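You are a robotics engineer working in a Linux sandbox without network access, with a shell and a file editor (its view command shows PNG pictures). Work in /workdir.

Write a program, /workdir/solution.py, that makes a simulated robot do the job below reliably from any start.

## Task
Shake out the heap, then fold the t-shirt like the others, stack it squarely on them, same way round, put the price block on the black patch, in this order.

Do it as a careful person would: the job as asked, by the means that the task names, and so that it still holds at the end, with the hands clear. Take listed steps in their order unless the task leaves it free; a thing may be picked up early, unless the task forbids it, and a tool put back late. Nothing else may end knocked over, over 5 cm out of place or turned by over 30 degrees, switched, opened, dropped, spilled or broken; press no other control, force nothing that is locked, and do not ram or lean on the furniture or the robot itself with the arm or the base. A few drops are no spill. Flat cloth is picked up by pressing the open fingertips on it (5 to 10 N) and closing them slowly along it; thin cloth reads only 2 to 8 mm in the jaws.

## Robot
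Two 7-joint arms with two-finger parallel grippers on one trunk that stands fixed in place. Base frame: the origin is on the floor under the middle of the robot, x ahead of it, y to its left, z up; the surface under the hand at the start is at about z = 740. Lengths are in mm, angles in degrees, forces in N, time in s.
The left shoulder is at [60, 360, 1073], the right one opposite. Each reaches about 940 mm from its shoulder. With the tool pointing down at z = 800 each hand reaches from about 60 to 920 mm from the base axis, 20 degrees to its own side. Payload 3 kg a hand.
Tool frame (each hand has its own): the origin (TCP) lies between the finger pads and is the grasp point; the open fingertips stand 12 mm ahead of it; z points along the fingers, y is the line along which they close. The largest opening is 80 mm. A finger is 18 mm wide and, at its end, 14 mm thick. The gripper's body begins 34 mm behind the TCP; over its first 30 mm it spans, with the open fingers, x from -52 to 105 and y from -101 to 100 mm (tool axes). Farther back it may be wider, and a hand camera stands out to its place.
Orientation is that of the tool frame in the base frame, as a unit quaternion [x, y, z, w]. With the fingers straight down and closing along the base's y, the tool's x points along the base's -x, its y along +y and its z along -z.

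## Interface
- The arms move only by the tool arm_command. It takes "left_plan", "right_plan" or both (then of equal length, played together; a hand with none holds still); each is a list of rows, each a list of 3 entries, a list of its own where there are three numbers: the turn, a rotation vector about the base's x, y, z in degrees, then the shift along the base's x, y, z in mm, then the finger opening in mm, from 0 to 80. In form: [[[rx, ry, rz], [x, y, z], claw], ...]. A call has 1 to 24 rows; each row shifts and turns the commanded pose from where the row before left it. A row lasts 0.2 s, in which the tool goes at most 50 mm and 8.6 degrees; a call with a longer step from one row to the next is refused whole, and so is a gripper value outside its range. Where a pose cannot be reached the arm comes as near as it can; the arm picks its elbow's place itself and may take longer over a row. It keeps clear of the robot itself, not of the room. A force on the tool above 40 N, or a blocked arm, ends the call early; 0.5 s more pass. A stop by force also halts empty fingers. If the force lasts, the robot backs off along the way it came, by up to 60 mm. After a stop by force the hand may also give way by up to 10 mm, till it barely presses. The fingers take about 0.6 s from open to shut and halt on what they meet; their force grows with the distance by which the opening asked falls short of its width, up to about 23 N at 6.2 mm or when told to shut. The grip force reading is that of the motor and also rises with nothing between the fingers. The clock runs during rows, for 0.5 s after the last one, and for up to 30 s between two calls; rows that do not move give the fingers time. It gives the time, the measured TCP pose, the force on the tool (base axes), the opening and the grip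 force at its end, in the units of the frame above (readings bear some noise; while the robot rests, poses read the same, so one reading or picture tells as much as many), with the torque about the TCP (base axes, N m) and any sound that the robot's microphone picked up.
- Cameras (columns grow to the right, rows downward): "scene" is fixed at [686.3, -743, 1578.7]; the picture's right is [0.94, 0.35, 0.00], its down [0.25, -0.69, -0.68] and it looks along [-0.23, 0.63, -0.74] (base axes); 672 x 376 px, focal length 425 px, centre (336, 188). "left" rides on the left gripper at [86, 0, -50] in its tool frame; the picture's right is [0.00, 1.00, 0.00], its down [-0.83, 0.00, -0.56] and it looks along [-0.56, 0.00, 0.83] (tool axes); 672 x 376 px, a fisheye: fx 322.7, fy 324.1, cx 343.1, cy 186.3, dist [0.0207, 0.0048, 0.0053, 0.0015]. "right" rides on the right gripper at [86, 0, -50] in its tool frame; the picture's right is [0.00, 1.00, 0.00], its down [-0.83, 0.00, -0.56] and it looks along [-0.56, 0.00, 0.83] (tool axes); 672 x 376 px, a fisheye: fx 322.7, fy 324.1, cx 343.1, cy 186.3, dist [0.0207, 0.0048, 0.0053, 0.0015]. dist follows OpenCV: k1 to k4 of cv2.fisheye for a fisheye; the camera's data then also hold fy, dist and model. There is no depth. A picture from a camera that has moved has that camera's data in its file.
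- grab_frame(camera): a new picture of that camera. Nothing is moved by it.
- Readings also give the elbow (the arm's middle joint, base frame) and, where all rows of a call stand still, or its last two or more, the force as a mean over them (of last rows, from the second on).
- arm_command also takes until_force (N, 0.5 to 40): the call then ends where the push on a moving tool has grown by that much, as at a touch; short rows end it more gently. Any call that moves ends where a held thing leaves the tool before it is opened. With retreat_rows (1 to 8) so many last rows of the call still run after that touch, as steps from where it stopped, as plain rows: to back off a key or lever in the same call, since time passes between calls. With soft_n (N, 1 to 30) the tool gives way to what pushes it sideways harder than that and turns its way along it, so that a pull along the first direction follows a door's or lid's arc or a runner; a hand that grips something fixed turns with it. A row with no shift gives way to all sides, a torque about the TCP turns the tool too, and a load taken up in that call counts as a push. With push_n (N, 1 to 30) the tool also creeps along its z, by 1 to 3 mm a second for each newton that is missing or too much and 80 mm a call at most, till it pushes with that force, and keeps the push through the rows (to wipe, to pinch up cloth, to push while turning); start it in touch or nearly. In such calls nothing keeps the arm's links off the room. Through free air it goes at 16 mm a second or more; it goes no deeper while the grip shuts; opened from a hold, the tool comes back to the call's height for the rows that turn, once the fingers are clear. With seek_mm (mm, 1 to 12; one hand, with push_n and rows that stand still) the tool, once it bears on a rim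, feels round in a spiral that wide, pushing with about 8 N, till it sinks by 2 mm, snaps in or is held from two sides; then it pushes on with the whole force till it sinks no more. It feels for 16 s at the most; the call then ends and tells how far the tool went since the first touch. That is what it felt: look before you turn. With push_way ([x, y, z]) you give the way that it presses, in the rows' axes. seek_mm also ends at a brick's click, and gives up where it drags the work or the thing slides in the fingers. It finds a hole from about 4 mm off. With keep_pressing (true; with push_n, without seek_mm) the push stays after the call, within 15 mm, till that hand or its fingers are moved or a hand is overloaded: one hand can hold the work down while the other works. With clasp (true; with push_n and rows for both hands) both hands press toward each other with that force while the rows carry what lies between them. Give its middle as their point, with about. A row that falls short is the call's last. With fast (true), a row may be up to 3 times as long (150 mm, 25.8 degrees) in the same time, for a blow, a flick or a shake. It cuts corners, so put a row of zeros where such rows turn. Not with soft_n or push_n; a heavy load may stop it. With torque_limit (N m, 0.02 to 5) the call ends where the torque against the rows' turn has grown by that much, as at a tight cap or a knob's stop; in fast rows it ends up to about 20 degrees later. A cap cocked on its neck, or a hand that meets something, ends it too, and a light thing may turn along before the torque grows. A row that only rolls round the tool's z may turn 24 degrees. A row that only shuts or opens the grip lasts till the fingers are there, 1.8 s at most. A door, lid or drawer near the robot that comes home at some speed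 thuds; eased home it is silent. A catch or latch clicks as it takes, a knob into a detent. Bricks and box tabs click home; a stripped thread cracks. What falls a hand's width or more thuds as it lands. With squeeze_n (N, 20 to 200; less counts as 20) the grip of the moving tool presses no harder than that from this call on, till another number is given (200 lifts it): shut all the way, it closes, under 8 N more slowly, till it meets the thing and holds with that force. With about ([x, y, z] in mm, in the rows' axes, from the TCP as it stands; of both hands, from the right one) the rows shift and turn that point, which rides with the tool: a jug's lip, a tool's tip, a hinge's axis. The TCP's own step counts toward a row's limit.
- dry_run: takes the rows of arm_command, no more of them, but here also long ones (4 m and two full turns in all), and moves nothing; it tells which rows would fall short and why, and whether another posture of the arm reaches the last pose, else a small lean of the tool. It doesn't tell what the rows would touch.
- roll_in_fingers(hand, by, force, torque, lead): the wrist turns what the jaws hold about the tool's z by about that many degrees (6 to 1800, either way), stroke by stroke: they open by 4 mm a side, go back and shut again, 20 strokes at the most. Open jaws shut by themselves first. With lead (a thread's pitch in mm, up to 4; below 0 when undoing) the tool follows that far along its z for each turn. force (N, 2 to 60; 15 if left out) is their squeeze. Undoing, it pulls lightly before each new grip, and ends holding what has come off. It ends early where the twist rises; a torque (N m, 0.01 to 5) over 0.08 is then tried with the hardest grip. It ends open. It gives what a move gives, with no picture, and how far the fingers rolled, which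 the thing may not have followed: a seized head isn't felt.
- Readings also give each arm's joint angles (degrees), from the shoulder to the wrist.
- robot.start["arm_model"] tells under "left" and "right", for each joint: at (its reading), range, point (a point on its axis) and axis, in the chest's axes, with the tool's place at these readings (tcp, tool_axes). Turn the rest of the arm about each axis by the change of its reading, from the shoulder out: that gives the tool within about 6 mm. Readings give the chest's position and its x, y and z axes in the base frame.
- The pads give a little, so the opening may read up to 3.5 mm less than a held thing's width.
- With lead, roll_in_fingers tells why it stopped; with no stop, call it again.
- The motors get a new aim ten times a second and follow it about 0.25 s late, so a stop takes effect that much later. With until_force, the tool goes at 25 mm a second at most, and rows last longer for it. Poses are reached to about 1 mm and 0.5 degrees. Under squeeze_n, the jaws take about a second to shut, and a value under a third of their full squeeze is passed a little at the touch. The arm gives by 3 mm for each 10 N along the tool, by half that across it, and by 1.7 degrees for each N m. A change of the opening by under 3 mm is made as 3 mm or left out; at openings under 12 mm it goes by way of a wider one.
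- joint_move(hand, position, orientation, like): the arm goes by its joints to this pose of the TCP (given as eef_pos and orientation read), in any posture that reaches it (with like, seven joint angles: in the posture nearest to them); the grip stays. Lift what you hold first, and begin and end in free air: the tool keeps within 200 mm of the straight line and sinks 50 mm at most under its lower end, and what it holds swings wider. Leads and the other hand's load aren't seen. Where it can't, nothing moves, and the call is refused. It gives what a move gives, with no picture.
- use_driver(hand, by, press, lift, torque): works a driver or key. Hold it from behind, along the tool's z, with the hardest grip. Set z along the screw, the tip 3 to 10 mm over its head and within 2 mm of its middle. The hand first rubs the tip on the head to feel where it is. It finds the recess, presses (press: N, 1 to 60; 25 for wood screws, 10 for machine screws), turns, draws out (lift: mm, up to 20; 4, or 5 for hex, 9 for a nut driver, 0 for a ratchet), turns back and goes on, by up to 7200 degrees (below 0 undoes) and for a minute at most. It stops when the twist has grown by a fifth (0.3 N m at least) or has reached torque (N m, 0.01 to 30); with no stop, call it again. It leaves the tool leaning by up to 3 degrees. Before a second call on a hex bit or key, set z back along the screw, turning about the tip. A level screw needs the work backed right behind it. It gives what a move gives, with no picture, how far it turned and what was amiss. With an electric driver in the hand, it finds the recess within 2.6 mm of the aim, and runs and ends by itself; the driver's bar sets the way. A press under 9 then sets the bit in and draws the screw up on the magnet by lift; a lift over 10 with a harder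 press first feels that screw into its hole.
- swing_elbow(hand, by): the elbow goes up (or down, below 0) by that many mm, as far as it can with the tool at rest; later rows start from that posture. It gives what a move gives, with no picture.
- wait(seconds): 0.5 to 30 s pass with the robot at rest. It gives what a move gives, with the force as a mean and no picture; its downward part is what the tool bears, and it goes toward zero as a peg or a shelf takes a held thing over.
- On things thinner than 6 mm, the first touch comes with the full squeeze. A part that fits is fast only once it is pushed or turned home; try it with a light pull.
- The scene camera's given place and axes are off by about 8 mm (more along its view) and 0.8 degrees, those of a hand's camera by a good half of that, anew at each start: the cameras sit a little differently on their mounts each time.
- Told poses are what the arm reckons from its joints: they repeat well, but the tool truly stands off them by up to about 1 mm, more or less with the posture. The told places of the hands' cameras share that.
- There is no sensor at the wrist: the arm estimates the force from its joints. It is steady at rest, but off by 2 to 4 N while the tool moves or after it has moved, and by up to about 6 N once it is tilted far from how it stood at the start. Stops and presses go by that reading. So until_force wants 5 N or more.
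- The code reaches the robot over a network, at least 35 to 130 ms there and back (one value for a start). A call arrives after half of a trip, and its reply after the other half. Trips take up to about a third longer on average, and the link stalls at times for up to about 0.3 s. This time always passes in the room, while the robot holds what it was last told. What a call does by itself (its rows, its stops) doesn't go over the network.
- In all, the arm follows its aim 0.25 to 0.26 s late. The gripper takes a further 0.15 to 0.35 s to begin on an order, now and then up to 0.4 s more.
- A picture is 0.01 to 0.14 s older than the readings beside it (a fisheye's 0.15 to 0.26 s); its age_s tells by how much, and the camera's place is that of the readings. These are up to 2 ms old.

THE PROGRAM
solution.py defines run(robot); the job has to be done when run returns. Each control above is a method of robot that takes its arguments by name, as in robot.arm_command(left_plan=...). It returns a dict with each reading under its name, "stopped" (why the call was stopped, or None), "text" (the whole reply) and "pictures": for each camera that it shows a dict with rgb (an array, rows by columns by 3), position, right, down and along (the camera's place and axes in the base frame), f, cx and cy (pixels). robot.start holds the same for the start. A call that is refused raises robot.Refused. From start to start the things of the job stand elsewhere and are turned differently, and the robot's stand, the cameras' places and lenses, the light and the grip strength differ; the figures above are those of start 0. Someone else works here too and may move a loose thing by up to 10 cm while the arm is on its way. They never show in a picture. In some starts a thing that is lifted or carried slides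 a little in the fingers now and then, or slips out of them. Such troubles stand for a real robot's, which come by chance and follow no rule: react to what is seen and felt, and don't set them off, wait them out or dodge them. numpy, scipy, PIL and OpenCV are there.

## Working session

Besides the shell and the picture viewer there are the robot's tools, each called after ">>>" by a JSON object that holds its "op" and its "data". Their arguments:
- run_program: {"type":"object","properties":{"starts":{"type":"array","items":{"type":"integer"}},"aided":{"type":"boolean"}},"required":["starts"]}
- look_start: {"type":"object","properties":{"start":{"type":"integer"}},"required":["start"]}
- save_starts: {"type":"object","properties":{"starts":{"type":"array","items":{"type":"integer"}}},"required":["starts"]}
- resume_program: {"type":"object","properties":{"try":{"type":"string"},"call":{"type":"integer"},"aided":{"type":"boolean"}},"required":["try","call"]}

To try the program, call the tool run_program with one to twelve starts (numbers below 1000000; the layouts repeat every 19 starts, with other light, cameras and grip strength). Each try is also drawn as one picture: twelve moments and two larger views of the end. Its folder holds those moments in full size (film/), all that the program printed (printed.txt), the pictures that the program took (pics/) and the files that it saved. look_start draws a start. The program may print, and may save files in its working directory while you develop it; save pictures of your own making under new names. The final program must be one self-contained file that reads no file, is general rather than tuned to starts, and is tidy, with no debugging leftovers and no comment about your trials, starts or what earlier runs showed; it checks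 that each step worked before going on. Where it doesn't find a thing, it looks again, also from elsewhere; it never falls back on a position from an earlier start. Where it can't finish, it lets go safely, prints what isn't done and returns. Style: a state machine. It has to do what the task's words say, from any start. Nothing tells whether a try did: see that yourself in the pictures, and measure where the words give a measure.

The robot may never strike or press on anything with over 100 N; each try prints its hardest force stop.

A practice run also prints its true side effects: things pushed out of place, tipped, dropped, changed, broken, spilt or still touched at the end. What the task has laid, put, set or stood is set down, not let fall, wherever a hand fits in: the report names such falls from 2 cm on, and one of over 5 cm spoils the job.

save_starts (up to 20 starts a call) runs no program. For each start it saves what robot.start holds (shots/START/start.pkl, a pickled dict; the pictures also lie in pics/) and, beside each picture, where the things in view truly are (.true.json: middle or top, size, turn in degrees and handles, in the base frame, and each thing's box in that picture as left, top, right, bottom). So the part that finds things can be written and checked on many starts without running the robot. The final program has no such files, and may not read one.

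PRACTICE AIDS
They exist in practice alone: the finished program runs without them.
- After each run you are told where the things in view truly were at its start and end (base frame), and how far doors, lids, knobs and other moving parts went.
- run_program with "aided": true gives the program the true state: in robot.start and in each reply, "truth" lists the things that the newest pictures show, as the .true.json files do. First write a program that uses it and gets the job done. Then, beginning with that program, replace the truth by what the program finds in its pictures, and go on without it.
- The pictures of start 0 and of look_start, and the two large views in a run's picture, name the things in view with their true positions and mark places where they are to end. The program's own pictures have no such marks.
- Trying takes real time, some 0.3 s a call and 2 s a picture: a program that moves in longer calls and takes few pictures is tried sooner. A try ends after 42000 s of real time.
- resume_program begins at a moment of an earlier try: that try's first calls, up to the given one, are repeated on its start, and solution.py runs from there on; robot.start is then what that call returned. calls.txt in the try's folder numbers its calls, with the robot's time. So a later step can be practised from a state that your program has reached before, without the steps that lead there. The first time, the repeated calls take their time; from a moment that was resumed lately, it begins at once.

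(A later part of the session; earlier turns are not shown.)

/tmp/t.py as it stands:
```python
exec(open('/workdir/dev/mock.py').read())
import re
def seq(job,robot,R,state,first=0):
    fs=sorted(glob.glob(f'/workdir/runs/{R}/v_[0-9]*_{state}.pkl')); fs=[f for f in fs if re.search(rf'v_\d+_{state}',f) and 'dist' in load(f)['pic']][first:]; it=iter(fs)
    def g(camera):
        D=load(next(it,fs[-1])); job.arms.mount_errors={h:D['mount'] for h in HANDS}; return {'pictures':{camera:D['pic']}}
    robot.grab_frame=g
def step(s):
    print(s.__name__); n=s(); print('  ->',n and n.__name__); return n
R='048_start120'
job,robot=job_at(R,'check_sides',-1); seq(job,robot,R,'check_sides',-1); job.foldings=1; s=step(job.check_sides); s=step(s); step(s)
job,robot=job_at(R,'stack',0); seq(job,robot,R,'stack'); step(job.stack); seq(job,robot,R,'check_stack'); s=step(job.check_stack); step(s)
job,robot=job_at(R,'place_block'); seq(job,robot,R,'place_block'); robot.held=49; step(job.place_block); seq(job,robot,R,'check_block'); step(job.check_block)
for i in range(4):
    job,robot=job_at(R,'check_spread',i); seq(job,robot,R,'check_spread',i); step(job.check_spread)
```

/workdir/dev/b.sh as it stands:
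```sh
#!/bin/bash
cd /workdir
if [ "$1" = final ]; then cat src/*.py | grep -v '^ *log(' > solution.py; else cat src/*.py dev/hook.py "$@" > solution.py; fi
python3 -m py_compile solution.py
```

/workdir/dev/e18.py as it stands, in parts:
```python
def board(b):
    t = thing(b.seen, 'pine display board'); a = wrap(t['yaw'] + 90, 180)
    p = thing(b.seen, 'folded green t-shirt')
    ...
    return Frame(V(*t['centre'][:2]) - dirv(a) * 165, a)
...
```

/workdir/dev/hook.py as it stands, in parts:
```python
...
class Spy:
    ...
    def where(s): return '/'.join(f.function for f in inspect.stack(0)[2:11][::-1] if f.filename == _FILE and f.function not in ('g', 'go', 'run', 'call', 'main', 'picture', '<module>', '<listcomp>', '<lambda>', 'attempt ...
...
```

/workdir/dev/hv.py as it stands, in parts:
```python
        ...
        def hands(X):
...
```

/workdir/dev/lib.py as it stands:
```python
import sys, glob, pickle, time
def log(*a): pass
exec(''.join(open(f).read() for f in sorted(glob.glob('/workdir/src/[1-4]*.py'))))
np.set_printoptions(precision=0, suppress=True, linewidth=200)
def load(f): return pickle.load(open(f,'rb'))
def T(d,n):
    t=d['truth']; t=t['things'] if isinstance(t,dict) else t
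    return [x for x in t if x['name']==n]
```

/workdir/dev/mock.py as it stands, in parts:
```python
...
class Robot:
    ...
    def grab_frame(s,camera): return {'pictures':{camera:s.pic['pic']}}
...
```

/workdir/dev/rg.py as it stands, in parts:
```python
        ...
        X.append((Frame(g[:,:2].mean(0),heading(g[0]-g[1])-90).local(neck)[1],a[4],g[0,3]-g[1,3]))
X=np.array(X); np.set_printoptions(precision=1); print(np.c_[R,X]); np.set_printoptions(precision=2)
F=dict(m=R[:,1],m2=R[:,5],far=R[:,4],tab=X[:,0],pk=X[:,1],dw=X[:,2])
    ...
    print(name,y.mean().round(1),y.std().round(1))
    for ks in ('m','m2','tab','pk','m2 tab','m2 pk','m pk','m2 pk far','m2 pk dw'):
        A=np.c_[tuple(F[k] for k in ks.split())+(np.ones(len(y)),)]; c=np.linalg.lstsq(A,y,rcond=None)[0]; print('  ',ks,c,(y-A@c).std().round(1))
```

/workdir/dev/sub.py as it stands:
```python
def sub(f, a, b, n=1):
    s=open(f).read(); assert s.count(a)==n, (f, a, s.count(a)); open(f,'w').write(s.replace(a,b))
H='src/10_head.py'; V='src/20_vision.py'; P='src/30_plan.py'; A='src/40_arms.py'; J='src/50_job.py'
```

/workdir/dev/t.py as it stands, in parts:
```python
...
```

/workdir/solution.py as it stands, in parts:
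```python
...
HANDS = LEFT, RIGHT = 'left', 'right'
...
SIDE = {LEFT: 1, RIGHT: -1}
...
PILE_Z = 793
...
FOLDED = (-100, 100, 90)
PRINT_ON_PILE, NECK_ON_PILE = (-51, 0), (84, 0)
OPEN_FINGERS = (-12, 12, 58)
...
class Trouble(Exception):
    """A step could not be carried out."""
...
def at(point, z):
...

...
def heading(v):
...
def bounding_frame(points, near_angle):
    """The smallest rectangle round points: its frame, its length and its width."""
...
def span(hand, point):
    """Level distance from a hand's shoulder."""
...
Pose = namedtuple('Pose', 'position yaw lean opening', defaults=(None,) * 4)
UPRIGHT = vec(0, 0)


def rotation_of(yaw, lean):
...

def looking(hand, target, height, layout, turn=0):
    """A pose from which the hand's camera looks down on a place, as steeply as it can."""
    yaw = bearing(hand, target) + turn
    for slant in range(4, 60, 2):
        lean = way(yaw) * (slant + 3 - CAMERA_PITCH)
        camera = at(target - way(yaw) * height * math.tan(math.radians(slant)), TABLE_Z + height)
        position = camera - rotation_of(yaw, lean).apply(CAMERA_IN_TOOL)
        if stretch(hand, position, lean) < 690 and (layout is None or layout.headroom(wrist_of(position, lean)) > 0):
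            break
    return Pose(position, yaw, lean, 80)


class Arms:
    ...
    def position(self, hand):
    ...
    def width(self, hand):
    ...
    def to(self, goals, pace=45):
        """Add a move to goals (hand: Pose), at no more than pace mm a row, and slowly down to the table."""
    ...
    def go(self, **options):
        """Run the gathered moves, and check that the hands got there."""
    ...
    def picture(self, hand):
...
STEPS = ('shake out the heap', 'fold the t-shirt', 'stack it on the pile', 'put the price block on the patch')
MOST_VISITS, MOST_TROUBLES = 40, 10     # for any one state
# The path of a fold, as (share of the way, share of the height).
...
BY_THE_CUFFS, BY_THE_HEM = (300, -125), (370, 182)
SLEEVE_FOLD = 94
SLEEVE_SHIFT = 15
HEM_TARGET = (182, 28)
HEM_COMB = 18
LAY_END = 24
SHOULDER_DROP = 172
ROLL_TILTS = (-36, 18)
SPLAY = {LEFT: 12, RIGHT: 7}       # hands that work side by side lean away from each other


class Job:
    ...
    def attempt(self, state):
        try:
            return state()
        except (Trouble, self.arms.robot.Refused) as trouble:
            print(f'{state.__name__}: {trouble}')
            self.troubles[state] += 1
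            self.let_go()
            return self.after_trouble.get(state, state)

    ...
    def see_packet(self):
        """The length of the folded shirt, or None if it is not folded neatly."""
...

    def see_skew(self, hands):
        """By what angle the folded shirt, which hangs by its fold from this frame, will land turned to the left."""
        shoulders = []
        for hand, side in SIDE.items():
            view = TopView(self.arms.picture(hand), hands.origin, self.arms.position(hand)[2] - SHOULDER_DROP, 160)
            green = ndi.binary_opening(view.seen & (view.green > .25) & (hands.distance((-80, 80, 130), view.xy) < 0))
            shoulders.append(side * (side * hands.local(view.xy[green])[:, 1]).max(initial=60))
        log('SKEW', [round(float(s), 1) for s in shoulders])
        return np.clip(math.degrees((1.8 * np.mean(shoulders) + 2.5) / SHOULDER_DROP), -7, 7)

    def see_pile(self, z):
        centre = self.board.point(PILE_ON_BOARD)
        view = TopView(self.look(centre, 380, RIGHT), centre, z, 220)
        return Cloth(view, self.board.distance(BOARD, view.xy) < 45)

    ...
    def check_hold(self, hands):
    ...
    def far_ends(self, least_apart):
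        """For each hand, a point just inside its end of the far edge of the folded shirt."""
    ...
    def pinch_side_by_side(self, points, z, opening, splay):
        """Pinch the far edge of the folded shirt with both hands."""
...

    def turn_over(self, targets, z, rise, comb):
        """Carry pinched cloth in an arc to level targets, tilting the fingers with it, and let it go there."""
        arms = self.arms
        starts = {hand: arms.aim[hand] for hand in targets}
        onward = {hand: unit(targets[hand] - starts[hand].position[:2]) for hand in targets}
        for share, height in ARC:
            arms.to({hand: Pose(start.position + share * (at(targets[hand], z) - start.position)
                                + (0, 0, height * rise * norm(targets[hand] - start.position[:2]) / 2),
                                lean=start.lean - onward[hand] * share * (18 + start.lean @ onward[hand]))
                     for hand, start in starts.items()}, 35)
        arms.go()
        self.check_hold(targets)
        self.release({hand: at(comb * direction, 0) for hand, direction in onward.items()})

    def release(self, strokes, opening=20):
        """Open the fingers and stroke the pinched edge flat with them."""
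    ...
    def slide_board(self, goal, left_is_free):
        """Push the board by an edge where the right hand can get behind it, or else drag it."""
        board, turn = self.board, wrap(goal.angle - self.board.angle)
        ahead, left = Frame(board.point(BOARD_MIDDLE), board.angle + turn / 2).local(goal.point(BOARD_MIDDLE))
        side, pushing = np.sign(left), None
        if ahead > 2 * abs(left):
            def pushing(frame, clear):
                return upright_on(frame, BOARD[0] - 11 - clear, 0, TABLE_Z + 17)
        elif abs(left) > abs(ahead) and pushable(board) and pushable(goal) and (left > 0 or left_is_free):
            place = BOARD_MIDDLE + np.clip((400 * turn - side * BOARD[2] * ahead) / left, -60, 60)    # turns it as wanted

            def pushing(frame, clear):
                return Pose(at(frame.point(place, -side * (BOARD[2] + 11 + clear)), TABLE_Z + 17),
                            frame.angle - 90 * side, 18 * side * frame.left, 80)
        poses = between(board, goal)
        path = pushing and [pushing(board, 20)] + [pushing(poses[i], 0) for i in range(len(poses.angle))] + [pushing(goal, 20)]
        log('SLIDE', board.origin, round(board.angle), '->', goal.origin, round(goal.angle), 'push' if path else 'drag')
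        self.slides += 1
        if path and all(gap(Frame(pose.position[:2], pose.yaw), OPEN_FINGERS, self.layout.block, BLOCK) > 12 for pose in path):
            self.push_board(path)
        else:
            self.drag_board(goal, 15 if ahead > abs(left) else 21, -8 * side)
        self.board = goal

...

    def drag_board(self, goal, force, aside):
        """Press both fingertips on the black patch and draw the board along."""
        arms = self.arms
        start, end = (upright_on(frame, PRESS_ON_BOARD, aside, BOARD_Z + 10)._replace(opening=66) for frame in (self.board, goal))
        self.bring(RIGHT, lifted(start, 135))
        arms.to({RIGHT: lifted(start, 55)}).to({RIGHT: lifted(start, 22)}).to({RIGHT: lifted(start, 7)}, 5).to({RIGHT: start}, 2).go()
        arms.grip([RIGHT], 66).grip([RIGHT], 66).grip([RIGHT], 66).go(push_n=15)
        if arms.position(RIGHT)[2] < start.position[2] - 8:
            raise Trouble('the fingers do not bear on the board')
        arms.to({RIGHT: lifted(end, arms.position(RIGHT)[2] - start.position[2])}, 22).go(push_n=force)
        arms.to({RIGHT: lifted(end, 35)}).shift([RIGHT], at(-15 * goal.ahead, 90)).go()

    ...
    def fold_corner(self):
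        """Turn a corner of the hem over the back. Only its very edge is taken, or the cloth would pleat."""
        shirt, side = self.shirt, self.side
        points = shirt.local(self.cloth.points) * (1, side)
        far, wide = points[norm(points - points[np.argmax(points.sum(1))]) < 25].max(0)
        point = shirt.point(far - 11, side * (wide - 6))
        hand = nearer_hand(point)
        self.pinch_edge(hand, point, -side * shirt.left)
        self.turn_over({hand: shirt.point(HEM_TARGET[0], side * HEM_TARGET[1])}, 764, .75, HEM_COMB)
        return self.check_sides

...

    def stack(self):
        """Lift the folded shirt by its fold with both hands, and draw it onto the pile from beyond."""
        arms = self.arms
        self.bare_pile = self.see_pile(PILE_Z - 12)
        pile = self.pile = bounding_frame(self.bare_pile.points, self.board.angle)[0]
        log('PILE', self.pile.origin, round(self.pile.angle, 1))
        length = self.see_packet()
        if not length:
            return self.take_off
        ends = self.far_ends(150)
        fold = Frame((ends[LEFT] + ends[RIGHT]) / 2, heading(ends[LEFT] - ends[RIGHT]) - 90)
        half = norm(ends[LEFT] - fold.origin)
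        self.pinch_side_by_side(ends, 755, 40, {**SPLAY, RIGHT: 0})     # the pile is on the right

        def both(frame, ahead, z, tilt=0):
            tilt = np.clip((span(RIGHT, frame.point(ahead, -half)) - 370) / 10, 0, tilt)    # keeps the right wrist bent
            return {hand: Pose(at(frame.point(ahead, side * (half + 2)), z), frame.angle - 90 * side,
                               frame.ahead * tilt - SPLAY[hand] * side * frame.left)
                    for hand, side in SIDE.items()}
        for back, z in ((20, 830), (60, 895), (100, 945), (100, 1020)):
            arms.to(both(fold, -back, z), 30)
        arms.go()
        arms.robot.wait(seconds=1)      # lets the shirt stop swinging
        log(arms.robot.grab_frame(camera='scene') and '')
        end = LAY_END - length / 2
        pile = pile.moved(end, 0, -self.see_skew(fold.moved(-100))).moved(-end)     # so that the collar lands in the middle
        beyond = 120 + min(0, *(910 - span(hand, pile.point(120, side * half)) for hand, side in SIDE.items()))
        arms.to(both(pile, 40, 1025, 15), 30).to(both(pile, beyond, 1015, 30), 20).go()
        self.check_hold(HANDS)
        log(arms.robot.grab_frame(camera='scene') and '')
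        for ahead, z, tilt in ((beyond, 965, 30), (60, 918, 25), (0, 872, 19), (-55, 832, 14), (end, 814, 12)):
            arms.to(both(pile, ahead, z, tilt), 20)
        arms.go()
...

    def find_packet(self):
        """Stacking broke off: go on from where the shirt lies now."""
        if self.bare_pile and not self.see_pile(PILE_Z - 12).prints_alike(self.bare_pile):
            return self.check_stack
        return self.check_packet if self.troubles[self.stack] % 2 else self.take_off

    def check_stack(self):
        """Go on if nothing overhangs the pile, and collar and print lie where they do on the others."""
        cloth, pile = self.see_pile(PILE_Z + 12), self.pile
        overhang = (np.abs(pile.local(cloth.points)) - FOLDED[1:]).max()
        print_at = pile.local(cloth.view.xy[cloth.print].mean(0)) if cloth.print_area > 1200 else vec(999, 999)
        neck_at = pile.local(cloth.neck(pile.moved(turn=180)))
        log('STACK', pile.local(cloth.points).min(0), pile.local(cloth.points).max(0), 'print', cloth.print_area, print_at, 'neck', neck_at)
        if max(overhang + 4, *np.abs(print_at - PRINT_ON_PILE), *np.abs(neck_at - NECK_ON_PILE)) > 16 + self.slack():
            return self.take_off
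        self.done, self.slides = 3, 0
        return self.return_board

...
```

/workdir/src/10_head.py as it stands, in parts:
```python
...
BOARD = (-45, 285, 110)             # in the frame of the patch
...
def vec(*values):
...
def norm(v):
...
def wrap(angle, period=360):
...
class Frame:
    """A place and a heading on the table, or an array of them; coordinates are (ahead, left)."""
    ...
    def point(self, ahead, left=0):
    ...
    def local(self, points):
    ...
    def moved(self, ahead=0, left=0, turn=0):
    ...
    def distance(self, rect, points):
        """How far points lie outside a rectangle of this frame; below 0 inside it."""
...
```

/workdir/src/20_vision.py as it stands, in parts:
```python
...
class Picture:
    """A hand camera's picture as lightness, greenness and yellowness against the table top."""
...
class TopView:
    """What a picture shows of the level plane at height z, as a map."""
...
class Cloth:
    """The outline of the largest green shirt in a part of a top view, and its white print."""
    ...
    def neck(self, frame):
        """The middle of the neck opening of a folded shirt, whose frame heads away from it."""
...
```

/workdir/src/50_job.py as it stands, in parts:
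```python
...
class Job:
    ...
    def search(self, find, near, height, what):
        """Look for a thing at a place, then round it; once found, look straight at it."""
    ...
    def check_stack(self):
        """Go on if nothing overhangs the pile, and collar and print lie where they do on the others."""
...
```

View /tmp/st.png

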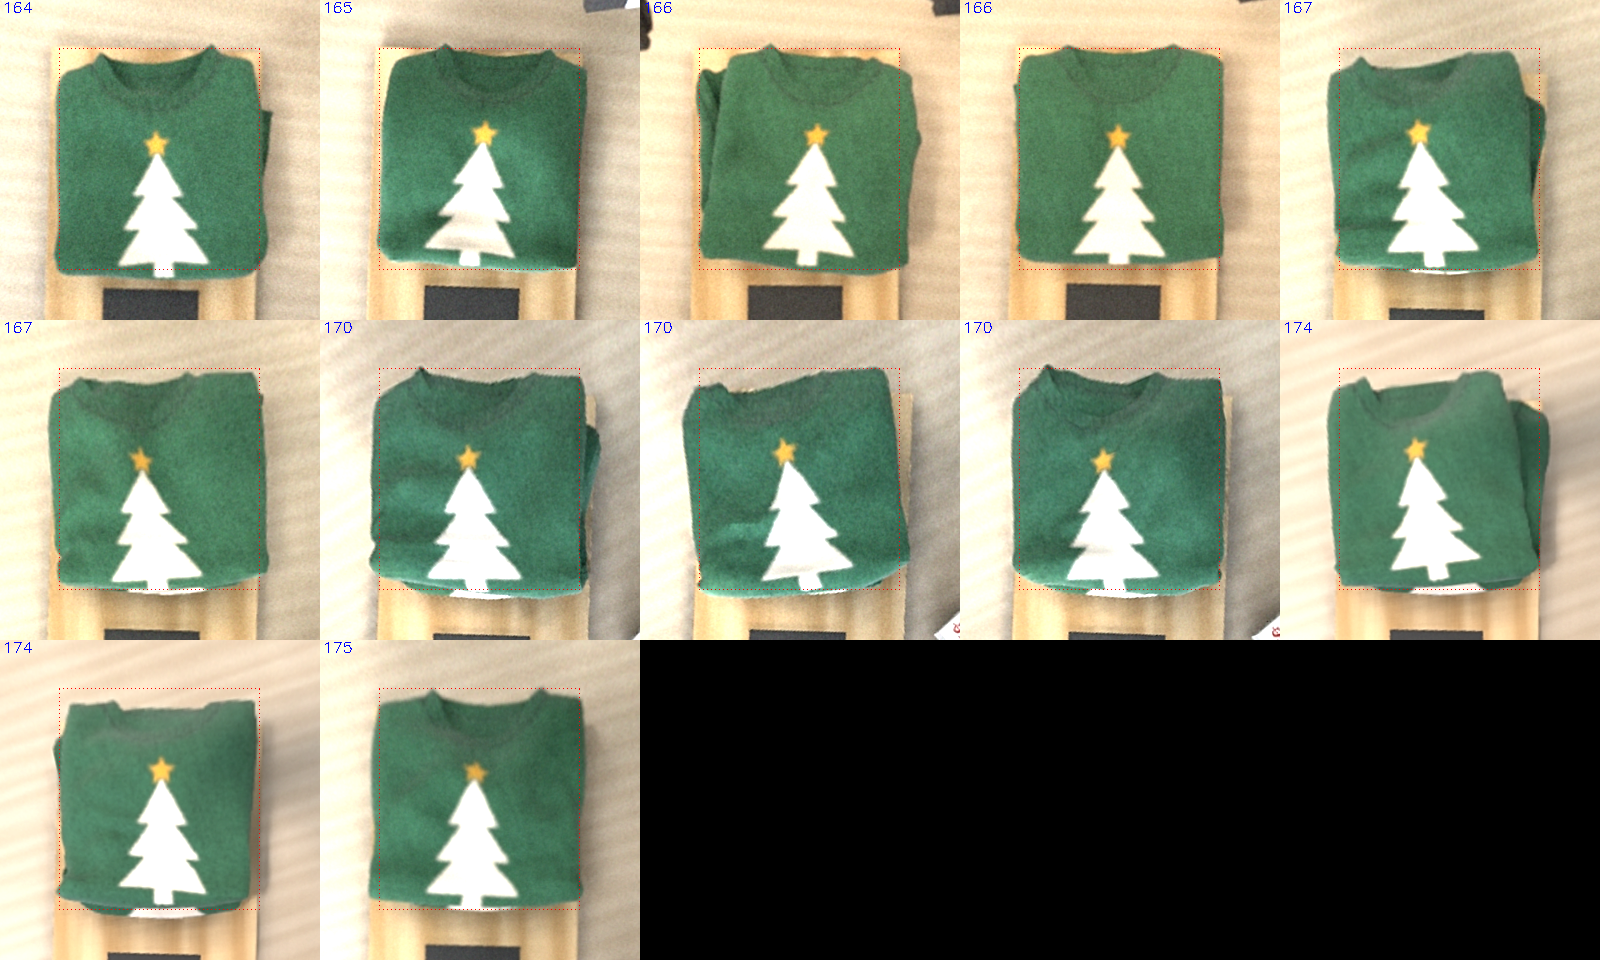

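```bash
cd /workdir; cat > /tmp/c.py <<'EOF'
exec(open('/workdir/dev/lib.py').read())
import re
R=[]
for d in sorted(glob.glob('/workdir/runs/049*')+glob.glob('/workdir/runs/05[023]*')):
    row={}; tr=None
    for l in open(d+'/log.txt'):
        m=re.search(r'pic (\S+) (\w+) \S+ \S+ (\[\[.*)',l)
        if m: tr=np.array(eval(m[3]),float)[:,:2]; pic=m[1]
        m=re.match(r'(SPREAD|STRAIGHT|PACKET) \[ *(\S+) +(\S+) *\] (\S+) (\S+)',l)
        if m:
            F=Frame(vec(m[2],m[3]),float(m[4])); p=F.local(tr)
            if m[1]=='SPREAD': row={'far':F.origin[1]>130,'S':(p[4,1],p[:2,1].mean()),'F0':F}
            elif m[1]=='STRAIGHT':
                s=np.array(eval(re.search(r'(\[\(.*\)\])',l)[1])); q=row['F0'].local(tr)
                row['T']=(p[4,1],s[0,1]-p[4,1],p[4,1]-s[0,2],s[3,1:].mean(),s[5,1:].mean(),wrap(F.angle-row['F0'].angle),q[4,1],row['F0'].local(F.origin)[1]); row['F1']=F
            elif 'T' in row and 'P' not in row:
                row['P']=(p[4,1],p[:2,1].mean(),wrap(F.angle-row['F1'].angle),row['F1'].local(tr)[4,1],row['F1'].local(F.origin)[1]); R.append((row['far'],*row['S'],*row['T'],*row['P']))
R=np.array(R,float); np.set_printoptions(precision=1)
names='far spread_neck spread_hem strip_neck leftw rightw mid15 mid125 strip_turn neck_in_spread strip_mid_in_spread pk_neck pk_hem pk_turn neck_in_strip pk_mid_in_strip'.split()
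f=R[:,0]>0; print(f.sum(),(~f).sum())
for i,n in enumerate(names): print(f'{n:22s} far {R[f,i].mean():6.1f} +-{R[f,i].std():4.1f}   near {R[~f,i].mean():6.1f} +-{R[~f,i].std():4.1f}  corr pk_neck {np.corrcoef(R[:,i],R[:,11])[0,1]:.2f}')
EOF
python3 /tmp/c.py; for s in 167 170 174 164 171; do grep "stack/pinch_side_by_side/pinch" runs/053_start$s/log.txt | sed -n 2p | cut -c50-220; grep "\] stack |l" runs/053_start$s/log.txt | sed -n '1p;3,4p' | cut -c20-200; done
```

```text
35 30
far                    far    1.0 +- 0.0   near    0.0 +- 0.0  corr pk_neck 0.46
spread_neck            far   -0.9 +- 6.2   near   -5.8 +- 3.3  corr pk_neck 0.52
spread_hem             far    0.4 +- 3.5   near    2.5 +- 3.1  corr pk_neck -0.33
strip_neck             far    2.4 +- 6.7   near   -2.0 +- 4.1  corr pk_neck 0.87
leftw                  far   85.3 +- 7.0   near   90.5 +- 5.8  corr pk_neck -0.81
rightw                 far   91.1 +- 7.3   near   86.1 +- 3.8  corr pk_neck 0.76
mid15                  far    0.6 +- 1.1   near    0.5 +- 1.0  corr pk_neck 0.18
mid125                 far    3.3 +- 4.8   near    2.0 +- 4.7  corr pk_neck 0.24
strip_turn             far   -0.2 +- 2.2   near   -0.9 +- 2.5  corr pk_neck 0.11
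neck_in_spread         far    4.1 +-13.3   near    0.5 +-10.6  corr pk_neck 0.33
strip_mid_in_spread    far    0.9 +- 6.5   near   -0.4 +- 4.7  corr pk_neck -0.05
pk_neck                far    2.8 +- 5.9   near   -2.3 +- 3.7  corr pk_neck 1.00
pk_hem                 far   -5.3 +- 7.5   near   -3.0 +- 7.7  corr pk_neck -0.03
pk_turn                far   -0.1 +- 1.6   near   -0.1 +- 1.7  corr pk_neck 0.12
neck_in_strip          far    5.3 +- 6.6   near   -1.1 +- 5.4  corr pk_neck 0.79
pk_mid_in_strip        far    2.3 +- 2.8   near    1.2 +- 2.9  corr pk_neck 0.03
l [646,261,761] Fz5.1 w8.2 q[-10,42,18,108,-6,41,-115] Ey381 |r [558,134,760] Fz4.9 w7.3 q[42,52,3,87,2,42,-13] Ey-157
ack |l [563,319,1017] Fz-0.5 w7.6 q[-25,0,27,126,12,62,-129] Ey358 |r [475,188,1016] Fz-2.6 w6.3 q[50,24,4,96,-1,54,-2] Ey-203
ack |l [810,145,1015] Fz0.5 w7.3 q[8,33,10,91,-32,30,-26] Ey312 |r [878,4,1016] Fz-2.0 w5.9 q[18,58,10,51,2,35,-96] Ey-250
ack |l [639,65,817] Fz5.3 w7.6 q[13,36,12,115,-32,14,-13] Ey287 |r [705,-79,818] Fz2.8 w6.3 q[14,43,10,100,4,26,-98] Ey-280
l [585,401,760] Fz2.8 w7.3 q[-22,34,15,122,-2,35,-127] Ey430 |r [506,258,761] Fz9.1 w6.6 q[47,65,10,64,-7,52,-4] Ey-116
ack |l [498,451,1019] Fz-2.3 w6.9 q[-33,-10,18,136,13,62,-141] Ey353 |r [418,300,1015] Fz0.5 w5.9 q[53,37,12,76,-8,62,4] Ey-148
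ack |l [839,222,1015] Fz-1.7 w6.3 q[-7,35,19,91,-13,24,-68] Ey361 |r [852,56,1016] Fz1.1 w5.9 q[25,58,6,50,-15,36,-59] Ey-220
ack |l [649,206,817] Fz4.9 w6.6 q[-9,33,21,124,-13,10,-64] Ey368 |r [665,37,817] Fz5.0 w5.9 q[24,45,10,96,-14,25,-54] Ey-234
l [648,268,760] Fz8.0 w7.4 q[-5,41,13,108,0,41,-118] Ey366 |r [562,139,760] Fz5.2 w8.2 q[37,54,8,84,-4,44,-12] Ey-167
ack |l [565,325,1018] Fz1.2 w7.2 q[-17,0,18,126,12,61,-129] Ey358 |r [478,191,1018] Fz-0.7 w8.1 q[44,24,11,95,-5,54,-1] Ey-209
ack |l [824,159,1016] Fz-0.1 w6.6 q[12,34,4,89,-24,28,-33] Ey305 |r [889,13,1015] Fz-0.2 w7.4 q[16,60,15,52,-6,25,-92] Ey-253
ack |l [660,87,817] Fz7.3 w6.9 q[14,36,9,114,-22,14,-24] Ey286 |r [725,-59,816] Fz4.8 w7.5 q[11,47,14,93,-4,29,-91] Ey-285
l [585,102,760] Fz3.9 w7.2 q[16,37,9,118,18,25,-83] Ey277 |r [591,-51,761] Fz7.8 w7.4 q[24,41,6,108,-3,35,-59] Ey-241
ack |l [484,100,1018] Fz-0.5 w7.0 q[18,-8,11,137,17,46,-71] Ey333 |r [491,-58,1017] Fz-0.1 w7.2 q[17,-2,16,130,9,48,-64] Ey-317
ack |l [723,-159,1015] Fz-0.5 w7.0 q[39,45,0,71,-19,36,-35] Ey183 |r [730,-316,1016] Fz0.3 w6.7 q[1,14,3,119,18,17,-105] Ey-352
ack |l [533,-168,817] Fz4.4 w7.2 q[41,42,7,102,-16,20,-27] Ey174 |r [541,-326,817] Fz6.9 w7.0 q[-6,18,12,146,30,5,-117] Ey-360
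l [587,110,760] Fz3.3 w6.5 q[16,37,8,118,18,26,-86] Ey278 |r [585,-38,760] Fz4.8 w7.0 q[26,41,6,107,-3,35,-56] Ey-236
ack |l [487,115,1018] Fz0.0 w6.2 q[17,-8,10,137,17,46,-75] Ey336 |r [484,-40,1018] Fz-0.8 w6.5 q[20,-1,16,129,8,48,-59] Ey-314
ack |l [730,-201,1015] Fz-1.5 w6.2 q[40,54,3,55,-20,42,-35] Ey162 |r [736,-355,1014] Fz-1.9 w6.5 q[0,15,1,118,24,18,-112] Ey-358
ack |l [540,-209,816] Fz4.2 w6.2 q[42,48,8,92,-18,25,-25] Ey157 |r [546,-363,816] Fz2.9 w6.8 q[-6,18,9,144,36,7,-125] Ey-367
```

```bash
cd /workdir; sed -i "s/'m pk','m2 pk far','m2 pk dw'/'m2 tab dw','m2 tab dw far'/; s/print(np.c_\[R,X\]); //" dev/rg.py; python3 dev/rg.py 052 053 | grep -E "^[a-z]|m2 tab"; cat > dev/gate.py <<'EOF'
exec(open('/workdir/dev/lib.py').read())
import re
def num(g): return sorted(glob.glob(g),key=lambda f:int(re.search(r'/(?:v|job)_(\d+)',f)[1]))
R=[]
for d in sorted(glob.glob('/workdir/runs/04[89]*')+glob.glob('/workdir/runs/05[023]*')):
    for f,j in zip(num(d+'/v_*check_stack.pkl'),num(d+'/job_*check_stack.pkl')):
        D=load(f); Jb=load(j); P=Frame(*Jb['pile']); B=Frame(*Jb['board']); v=TopView(Picture(D['pic'],D['mount']),B.point(165),805,220); c=Cloth(v,B.distance(BOARD,v.xy)<45)
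        if c.print_area<1200: continue
        p=P.local(v.xy[c.print]); tip=p[p[:,0]>p[:,0].max()-20].mean(0); t=T(D,'green t-shirt')[0]
        star=c.mask&ndi.binary_erosion(c.mask,iterations=10); y=np.where(star,cv2.blur(v.yellow-v.green,(5,5)),-9); s=P.local(v.xy[np.unravel_index(np.argmax(y),y.shape)])
        R.append((int(d[-3:]),P.local(vec(*t['neck'][:2]))[1],P.local(c.neck(P.moved(turn=180)))[1],*tip,*p.mean(0),*s,c.print_area,np.abs(P.local(c.points)[:,1]).max(),np.abs(P.local(np.array(t['corners'])[:,:2])[:,1]).max()))
R=np.array(R); print(len(R),R.mean(0),R.std(0)); print(R.min(0),R.max(0)); np.set_printoptions(precision=2)
for ks in ([2],[4],[8],[2,4],[2,8],[2,4,6],[2,8,6]):
    A=np.c_[R[:,ks],np.ones(len(R))]; c=np.linalg.lstsq(A,R[:,1],rcond=None)[0]; e=R[:,1]-A@c; print(ks,c,e.std().round(1),np.abs(e).max().round(1))
EOF
python3 dev/gate.py
```

```text
neck 5.1 10.9
   m2 tab [1.14 0.82 1.81] 7.7
   m2 tab dw [0.91 0.73 2.57 1.13] 7.4
   m2 tab dw far [ 0.83  0.55  2.76  6.21 -1.97] 6.8
shoulders 3.5 9.1
   m2 tab [1.46 0.09 2.03] 6.6
   m2 tab dw [ 1.   -0.09  5.27  0.62] 5.2
   m2 tab dw far [ 1.   -0.09  5.27  0.07  0.58] 5.2
both 4.3 9.2
   m2 tab [1.3  0.45 1.92] 6.3
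   m2 tab dw [0.96 0.32 3.92 0.87] 5.5
   m2 tab dw far [ 0.92  0.23  4.01  3.14 -0.7 ] 5.3
76 [ 145.    4.    4.   -6.    6.  -52.    4.   20.    6. 3828.   98.   96.] [ 18.  11.  11.   6.   7.   5.   6.   6.   8. 321.   4.   6.]
[ 112.  -22.  -23.  -21.  -13.  -63.  -10.    4.  -16. 2448.   91.   84.] [ 175.   28.   31.    6.   19.  -37.   17.   33.   22. 4452.  107.  112.]
[2] [ 0.93 -0.22] 3.3 9.4
[4] [ 1.24 -3.05] 6.4 20.8
[8] [ 1.16 -3.2 ] 4.7 11.7
[2, 4] [ 0.78  0.32 -1.36] 2.9 8.2
[2, 8] [ 0.66  0.42 -1.58] 2.7 8.0
[2, 4, 6] [ 0.55  1.46 -1.13 -2.52] 2.3 7.0
[2, 8, 6] [ 0.43  1.02 -0.62 -2.01] 2.3 7.4
```

```bash
cd /workdir; cat > /tmp/c.py <<'EOF'
exec(open('/workdir/dev/lib.py').read())
import re
def num(g): return sorted(glob.glob(g),key=lambda f:int(re.search(r'/(?:v|job)_(\d+)',f)[1]))
ims=[]
for d in sorted(glob.glob('/workdir/runs/05[023]*')):
    for S in open(d+'/log.txt').read().split('== stack ')[1:]:
        if '== check_stack' not in S: continue
        a=load(d+'/v_'+re.search(r'pic (\S+)',S)[1]+'.pkl'); b=load(d+'/v_'+re.search(r'pic (\S+check_stack)',S)[1]+'.pkl')
        m=vec(*re.search(r'PILE \[ *(\S+) +(\S+) *\] (\S+)',S).groups())
        pa,pb=([x for x in T(D,'folded green t-shirt') if x['centre'][2]>772] for D in (a,b))
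        P=Frame(pa[0]['centre'][:2],pa[0]['yaw']+90); e=P.local(m[:2]); mv=P.local(vec(*pb[0]['centre'][:2])) if pb else vec(0,0)
        if norm(e)>3 or norm(mv)>2: print(d[-3:],'seen err',e,round(m[2]-P.angle),'moved',mv); ims.append(a['pic']['rgb'][...,::-1])
cv2.imwrite('/tmp/a.png',np.hstack(ims[-2:]))
EOF
python3 /tmp/c.py; grep -E "MOUNT" runs/053_start174/log.txt; awk '/== stack/{n++} n==2' runs/053_start174/log.txt | sed -n 1,26p | cut -c1-190
```

```text
136 seen err [-3. -3.] 0 moved [0. 0.]
160 seen err [-1. -3.] 1 moved [-1.  0.]
161 seen err [-3. -3.] 1 moved [-1.  0.]
167 seen err [-1.  4.] 1 moved [0. 0.]
170 seen err [-3. -1.] 2 moved [0. 0.]
174 seen err [4. 0.] -1 moved [0. 0.]
175 seen err [-4. -1.] -1 moved [-1.  0.]
MOUNT [-1.63, -0.66, -4.43, 0.44, 0.35, 0.44, 7.74, 3.11, 10.73, 0.18, -0.87, 0.25] [140 101 145 133] [0.44, 1.19] 21
== stack (after call 547)
#549 [4414s 720] stack/see_pile/look |l [544,621,940] Fz0.7 w79.9 q[-16,11,-12,126,3,44,-2] Ey416 |r [666,-5,1059] Fz-1.4 w80.0 q[29,35,3,68,-1,84,0] Ey-237
#550 pic 91_stack right 781.0 0.28 [[498, 276, 753], [461, 275, 744], [540, 233, 764], [565, 281, 757], [465, 286, 742]]
PILE [754.  41.] 23.2
#552 [4419s 724] stack/see_packet/see_cloth/look |l [572,247,1006] Fz4.0 w79.9 q[6,16,7,104,-2,86,2] Ey332 |r [610,-359,941] Fz-0.9 w80.0 q[10,10,-10,126,2,43,-1] Ey-350
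#553 pic 92_stack left 781.0 0.28 [[498, 276, 753], [461, 275, 744], [540, 233, 764], [565, 281, 757], [465, 286, 742]]
PACKET [543. 250.] -28 183 173 fill 0.91 neck [-80.  -5.]
#555 [4425s 729] stack/pinch_side_by_side/pinch |l [649,277,868] Fz1.4 w39.9 q[-12,29,19,110,0,50,-113] Ey380 |r [578,146,867] Fz-2.3 w40.0 q[36,46,10,82,-4,54,-17] Ey-182
#556 pic 93_stack right 781.0 0.28 [[498, 276, 753], [461, 275, 744], [540, 233, 764], [565, 281, 757], [465, 286, 742]]
#558 [4456s 732] stack/pinch_side_by_side/pinch |l [648,278,760] Fz6.9 w6.5 q[-10,42,17,109,-3,39,-113] Ey384 |r [576,148,760] Fz4.9 w7.0 q[37,57,9,78,-4,47,-17] Ey-164
#560 [4491s 736] stack |l [562,329,1019] Fz0.4 w6.4 q[-23,-1,23,127,12,61,-125] Ey357 |r [488,193,1017] Fz-1.1 w6.6 q[43,26,11,93,-5,55,-6] Ey-205
#561 [4509s 737] stack |l [561,329,1019] Fz1.1 w6.4 q[-23,-1,23,127,12,60,-125] Ey357 |r [488,193,1017] Fz0.1 w6.6 q[43,26,11,93,-5,55,-6] Ey-205
#562 pic 94_stack scene 1033.0 0.09 [[537, 320, 866], [497, 244, 848], [508, 260, 926], [537, 306, 928], [530, 260, 833]]

#563 pic 95_stack left 1033.0 0.09 [[536, 320, 866], [496, 244, 848], [507, 260, 926], [537, 306, 928], [529, 260, 833]]
#564 pic 96_stack right 1033.0 0.09 [[536, 320, 866], [496, 244, 848], [507, 260, 926], [537, 306, 928], [529, 260, 833]]
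SKEW [75.5, -75.8]
#566 [4563s 742] stack |l [831,156,1016] Fz0.2 w6.3 q[8,35,8,87,-27,29,-33] Ey312 |r [889,13,1015] Fz0.5 w6.0 q[16,60,14,52,-6,25,-90] Ey-253
#567 pic 97_stack scene 1028.0 0.09 [[837, 143, 858], [871, 51, 845], [860, 68, 911], [844, 127, 921], [883, 89, 835]]

#569 [4621s 746] stack |l [663,86,816] Fz7.0 w6.5 q[11,37,12,113,-26,15,-24] Ey294 |r [722,-56,817] Fz3.3 w6.2 q[12,47,13,94,-4,28,-89] Ey-281
#570 pic 98_stack scene 829.0 0.27 [[788, 131, 799], [845, 36, 800], [777, 31, 797], [747, 88, 805], [843, 77, 792]]

#572 [4707s 754] stack/release |l [648,80,891] Fz-0.4 w20.4 q[-4,31,30,111,-11,33,-38] Ey336 |r [707,-62,891] Fz-0.4 w20.2 q[12,41,14,86,-3,54,-88] Ey-285
== check_stack (after call 572)
#574 [4712s 758] check_stack/see_pile/look |l [544,621,940] Fz1.8 w79.8 q[-31,10,2,126,-1,44,0] Ey428 |r [667,-5,1061] Fz-1.0 w79.9 q[30,35,1,69,0,84,0] Ey-236
```

```bash
cd /workdir; cat > /tmp/c.py <<'EOF'
exec(open('/workdir/dev/lib.py').read())
import re
def num(g): return sorted(glob.glob(g),key=lambda f:int(re.search(r'/(?:v|job)_(\d+)',f)[1]))
for Z in (805,797):
  R=[]
  for d in sorted(glob.glob('/workdir/runs/05[023]*')):
    for f,j in zip(num(d+'/v_*check_stack.pkl'),num(d+'/job_*check_stack.pkl')):
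        D=load(f); Jb=load(j); P=Frame(*Jb['pile']); B=Frame(*Jb['board']); v=TopView(Picture(D['pic'],D['mount']),B.point(165),Z,220); c=Cloth(v,B.distance(BOARD,v.xy)<45)
        if c.print_area<1200: continue
        t=T(D,'green t-shirt')[0]; p=P.local(c.points); tc=P.local(np.array(t['corners'])[:,:2]); tn=P.local(vec(*t['neck'][:2]))
        R.append((int(d[-3:]),*P.local(c.neck(P.moved(turn=180))),*P.local(v.xy[c.print]).mean(0),-p[:,0].min()-100,p[:,0].max()-100,np.abs(p[:,1]).max()-90,*tn,np.abs(tc[:,1]).max()-90))
  R=np.array(R); np.set_printoptions(precision=1); print(Z,len(R),'neck2 print2 near far side | true neck2 side'); print(R.mean(0)[1:],R.std(0)[1:],R.min(0)[1:],R.max(0)[1:],sep='\n'); print('neck err',(R[:,1:3]-R[:,8:10]).mean(0),(R[:,1:3]-R[:,8:10]).std(0)); k=R[:,10]>8; print('side err',(R[k,7]-R[k,10]))
print(np.sort(R[:,5:8].max(1)))
EOF
python3 /tmp/c.py
```

```text
805 50 neck2 print2 near far side | true neck2 side
[ 81.3   5.2 -50.9   4.3  -0.4  -3.9   7.9  95.3   4.6   6.3]
[ 5.1 11.4  5.1  6.2  5.2  5.1  4.3  4.6 11.1  6.1]
[ 69.3 -19.  -62.7 -10.  -10.  -16.    1.1  83.9 -21.3  -2.8]
[ 92.   31.  -36.7  16.6  14.9   6.6  17.3 103.8  28.3  22. ]
neck err [-14.1   0.6] [4.2 3.9]
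side err [-6.8 -2.3 -1.9 -4.1 -5.1  2.4  0.9 -0.5 -6.  -3.8 -6.6 -3.1 -5.4 -4.3  0.7  1.6]
797 50 neck2 print2 near far side | true neck2 side
[ 86.1   5.9 -49.6   4.7  -0.5   1.2  10.5  95.3   4.6   6.3]
[ 4.4 12.   5.7  6.5  4.8  4.1  4.3  4.6 11.1  6.1]
[ 75.1 -19.  -63.6 -10.3  -8.   -9.7   3.1  83.9 -21.3  -2.8]
[ 95.1  33.  -37.2  17.7  13.9   9.7  18.4 103.8  28.3  22. ]
neck err [-9.2  1.3] [3.2 4.4]
side err [-4.2  0.8  0.6 -1.1 -2.7  4.9  3.3  3.1 -4.  -0.9 -2.9  0.4 -3.7 -2.2  2.7  4.1]
[ 3.1  3.8  4.4  4.5  4.7  5.3  5.3  6.   6.2  6.8  6.8  6.9  7.   7.1  7.4  7.8  9.3  9.7  9.8  9.9 10.  10.2 10.4 10.4 10.6 10.8 11.3 11.4 11.4 11.5 11.9 12.  12.1 12.4 12.6 13.4 13.9 14.  14.1
 14.7 15.4 15.5 16.  16.1 16.5 17.3 17.6 17.8 18.3 18.4]
```

```bash
cd /workdir; cp -r src dev/src_053; cat > /tmp/e.py <<'EOF'
exec(open('dev/sub.py').read())
s=open(J).read()
a=s.index('    def see_skew(self, hands):'); b=s.index('    def see_pile(self, z):')
s=s[:a]+'''    def see_shoulders(self, hands):
        """How far to the left the shoulders of the folded shirt are, as it hangs by its fold from this frame."""
        shoulders = []
        for hand, side in SIDE.items():
            view = TopView(self.arms.picture(hand), hands.origin, self.arms.position(hand)[2] - SHOULDER_DROP, 160, step=1)
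            green = ndi.binary_opening(view.seen & (view.green > .25) & (hands.distance((-80, 80, 130), view.xy) < 0))
            if not green.any():
                raise Trouble('the shirt does not hang from the hands')
            points = hands.local(view.xy[green])
            shoulders.append(points[np.argmax(points @ (.5, side)), 1])
        log('SKEW', [round(float(s), 1) for s in shoulders])
        return np.mean(shoulders)

'''+s[b:]
a=s.index('    def stack(self):'); b=s.index('    def find_packet(self):')
s=s[:a]+'''    def stack(self):
        """Lift the folded shirt by its fold with both hands, and draw it onto the pile from beyond."""
        arms = self.arms
        self.bare_pile = self.see_pile(PILE_Z - 12)
        self.pile = bounding_frame(self.bare_pile.points, self.board.angle)[0]
        log('PILE', self.pile.origin, round(self.pile.angle, 1))
        packet = self.see_packet()
        if not packet:
            return self.take_off
        length, neck = packet
        half, skew = self.lift_packet(neck)
        end = LAY_END - length / 2
        course = self.pile.moved(end, 0, -skew).moved(-end)
        beyond = 120 + min(0, *(910 - span(hand, course.point(120, side * half)) for hand, side in SIDE.items()))
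        arms.to(abreast(course.moved(40), half, 1025, 15), 30).to(abreast(course.moved(beyond), half, 1015, 30), 20).go()
        self.check_hold(HANDS)
        log(arms.robot.grab_frame(camera='scene') and '')
        for ahead, z, tilt in ((beyond, 965, 30), (60, 918, 25), (0, 872, 19), (-55, 832, 14), (end, 814, 12)):
            arms.to(abreast(course.moved(ahead), half, z, tilt), 20)
        arms.go()
        log(arms.robot.grab_frame(camera='scene') and '')
        self.release({hand: at(-15 * course.ahead, 8) for hand in HANDS})
        return self.check_stack

'''+s[b:]
a=s.index('    def turn_over(self')
s=s[:a]+'''    def lift_packet(self, neck):
        """Lift the folded shirt by its fold. Gives half the hands' distance, and the angle by which it hangs to the left."""
        arms, ends = self.arms, self.far_ends(150)
        fold = Frame((ends[LEFT] + ends[RIGHT]) / 2, heading(ends[LEFT] - ends[RIGHT]) - 90)
        half = norm(ends[LEFT] - fold.origin) + 2
        self.pinch_side_by_side(ends, 755, 40, {**SPLAY, RIGHT: 0})     # the pile is on the right
        bulkier = arms.width(LEFT) - arms.width(RIGHT)                  # it hangs toward the hand that gathers more cloth
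        for back, z in ((20, 830), (60, 895), (100, 945), (100, 1020)):
            arms.to(abreast(fold.moved(-back), half, z, 0), 30)
        arms.go()
        arms.robot.wait(seconds=1)                                      # lets it stop swinging
        log(arms.robot.grab_frame(camera='scene') and '')
        aside = self.see_shoulders(fold.moved(-100)) + .45 * fold.local(neck)[1] + 3.5 * bulkier + 1
        return half, np.clip(math.degrees(aside / SHOULDER_DROP), -7, 7)

'''+s[a:]
open(J,'w').write(s)
sub(J,'''SPLAY = {LEFT: 12, RIGHT: 7}       # hands that work side by side lean away from each other
''','')
sub(A,'''UPRIGHT = vec(0, 0)
''','''UPRIGHT = vec(0, 0)
SPLAY = {LEFT: 12, RIGHT: 7}    # hands that work side by side lean away from each other
''')
sub(A,'''def looking(hand''','''def abreast(frame, half, z, tilt):
    """Poses of both hands to either side of a frame, tilted ahead no further than keeps the right wrist bent."""
    tilt = np.clip((span(RIGHT, frame.point(0, -half)) - 370) / 10, 0, tilt)
    return {hand: Pose(at(frame.point(0, side * half), z), frame.angle - 90 * side, frame.ahead * tilt - SPLAY[hand] * side * frame.left)
            for hand, side in SIDE.items()}


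def looking(hand''')
sub(J,'''SLEEVE_FOLD = 94
SLEEVE_SHIFT = 15
HEM_TARGET = (182, 28)
HEM_COMB = 18
LAY_END = 24
SHOULDER_DROP = 172
ROLL_TILTS = (-36, 18)
''','''SLEEVE_FOLD = 94        # a sleeve is turned over a line this far from the shirt's middle,
SLEEVE_SHIFT = 15       # and set down this much nearer to the collar
HEM_TARGET = (182, 28)  # where a corner of the hem is set down
LAY_END = 24            # the fingers hold the folded shirt this far inside its fold,
SHOULDER_DROP = 172     # and its shoulders hang this far below them
ROLL_TILTS = (-36, 18)  # tilting the fingers from one to the other rolls the block toward the robot
''')
sub(J,"764, .75, HEM_COMB)","764, .75, 18)")
sub(J,"MOST_VISITS, MOST_TROUBLES = 40, 10","MOST_VISITS, MOST_TROUBLES = 60, 10")
sub(J,"self.see_pile(PILE_Z + 12), self.pile","self.see_pile(PILE_Z + 4), self.pile")
sub(J,"if max(overhang + 4, *np.abs(print_at - PRINT_ON_PILE), *np.abs(neck_at - NECK_ON_PILE)) > 16 +","if max(overhang, *np.abs(print_at - PRINT_ON_PILE), *np.abs(neck_at - NECK_ON_PILE)) > 15 +")
sub(H,"(-51, 0), (84, 0)","(-50, 1), (87, 1)")
sub(J,"except (Trouble, self.arms.robot.Refused) as trouble:","except (Trouble, ValueError, self.arms.robot.Refused) as trouble:   # ValueError: an outline that can't be measured")
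sub(J,"self.drag_board(goal, 15 if ahead > abs(left) else 21, -8 * side)","self.drag_board(goal, -8 * side, gently=ahead > abs(left))")
sub(J,"def drag_board(self, goal, force, aside):","def drag_board(self, goal, aside, gently):")
sub(J,'''draw the board along."""
        arms = self.arms
''','''draw the board along."""
        arms, (force, pace) = self.arms, (15, 10) if gently else (21, 22)
''')
sub(J,"start.position[2])}, 22).go(push_n=force)","start.position[2])}, pace).go(push_n=force)")
EOF
python3 /tmp/e.py; dev/b.sh /tmp/stop.py dev/full.py; grep -q "def wait" dev/mock.py || sed -i '0,/    def dry_run/s//    def wait(s, seconds): pass\n    def dry_run/' dev/mock.py; python3 dev/t.py 2>&1 | sed -n '/^stack/,/^place_block/p' | cut -c1-150; dev/b.sh final; python3 -m pyflakes solution.py 2>&1 | head; wc solution.py; awk 'length>140' solution.py | wc -l; grep -n "log\b" solution.py
```

```text
stack
      go ('l', [609, 397, 940], 8) ('r', [608, -235, 1036], 8)
    PILE [ 582. -244.] 0.0
      go ('l', [502, -9, 1006], 10) ('r', [607, -419, 940], 10)
    PACKET [479.  10.] -1 186 180 fill 0.93 neck [-80.   0.]
Traceback (most recent call last):
  File "/workdir/dev/t.py", line 12, in <module>
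    job,robot=job_at(R,'stack',0); seq(job,robot,R,'stack'); step(job.stack); seq(job,robot,R,'check_stack'); s=step(job.check_stack); step(s)
                                                             ~~~~^^^^^^^^^^^
  File "/workdir/dev/t.py", line 9, in step
    print(s.__name__); n=s(); print('  ->',n and n.__name__); return n
                         ~^^
  File "<string>", line 1377, in stack
TypeError: cannot unpack non-iterable numpy.float64 object
python3.13: No module named pyflakes
 1461  8712 75758 solution.py
0
158:        red, green, blue = cv2.split(np.log(cv2.GaussianBlur(data['rgb'].astype('f4'), (0, 0), .8) + 4))
```

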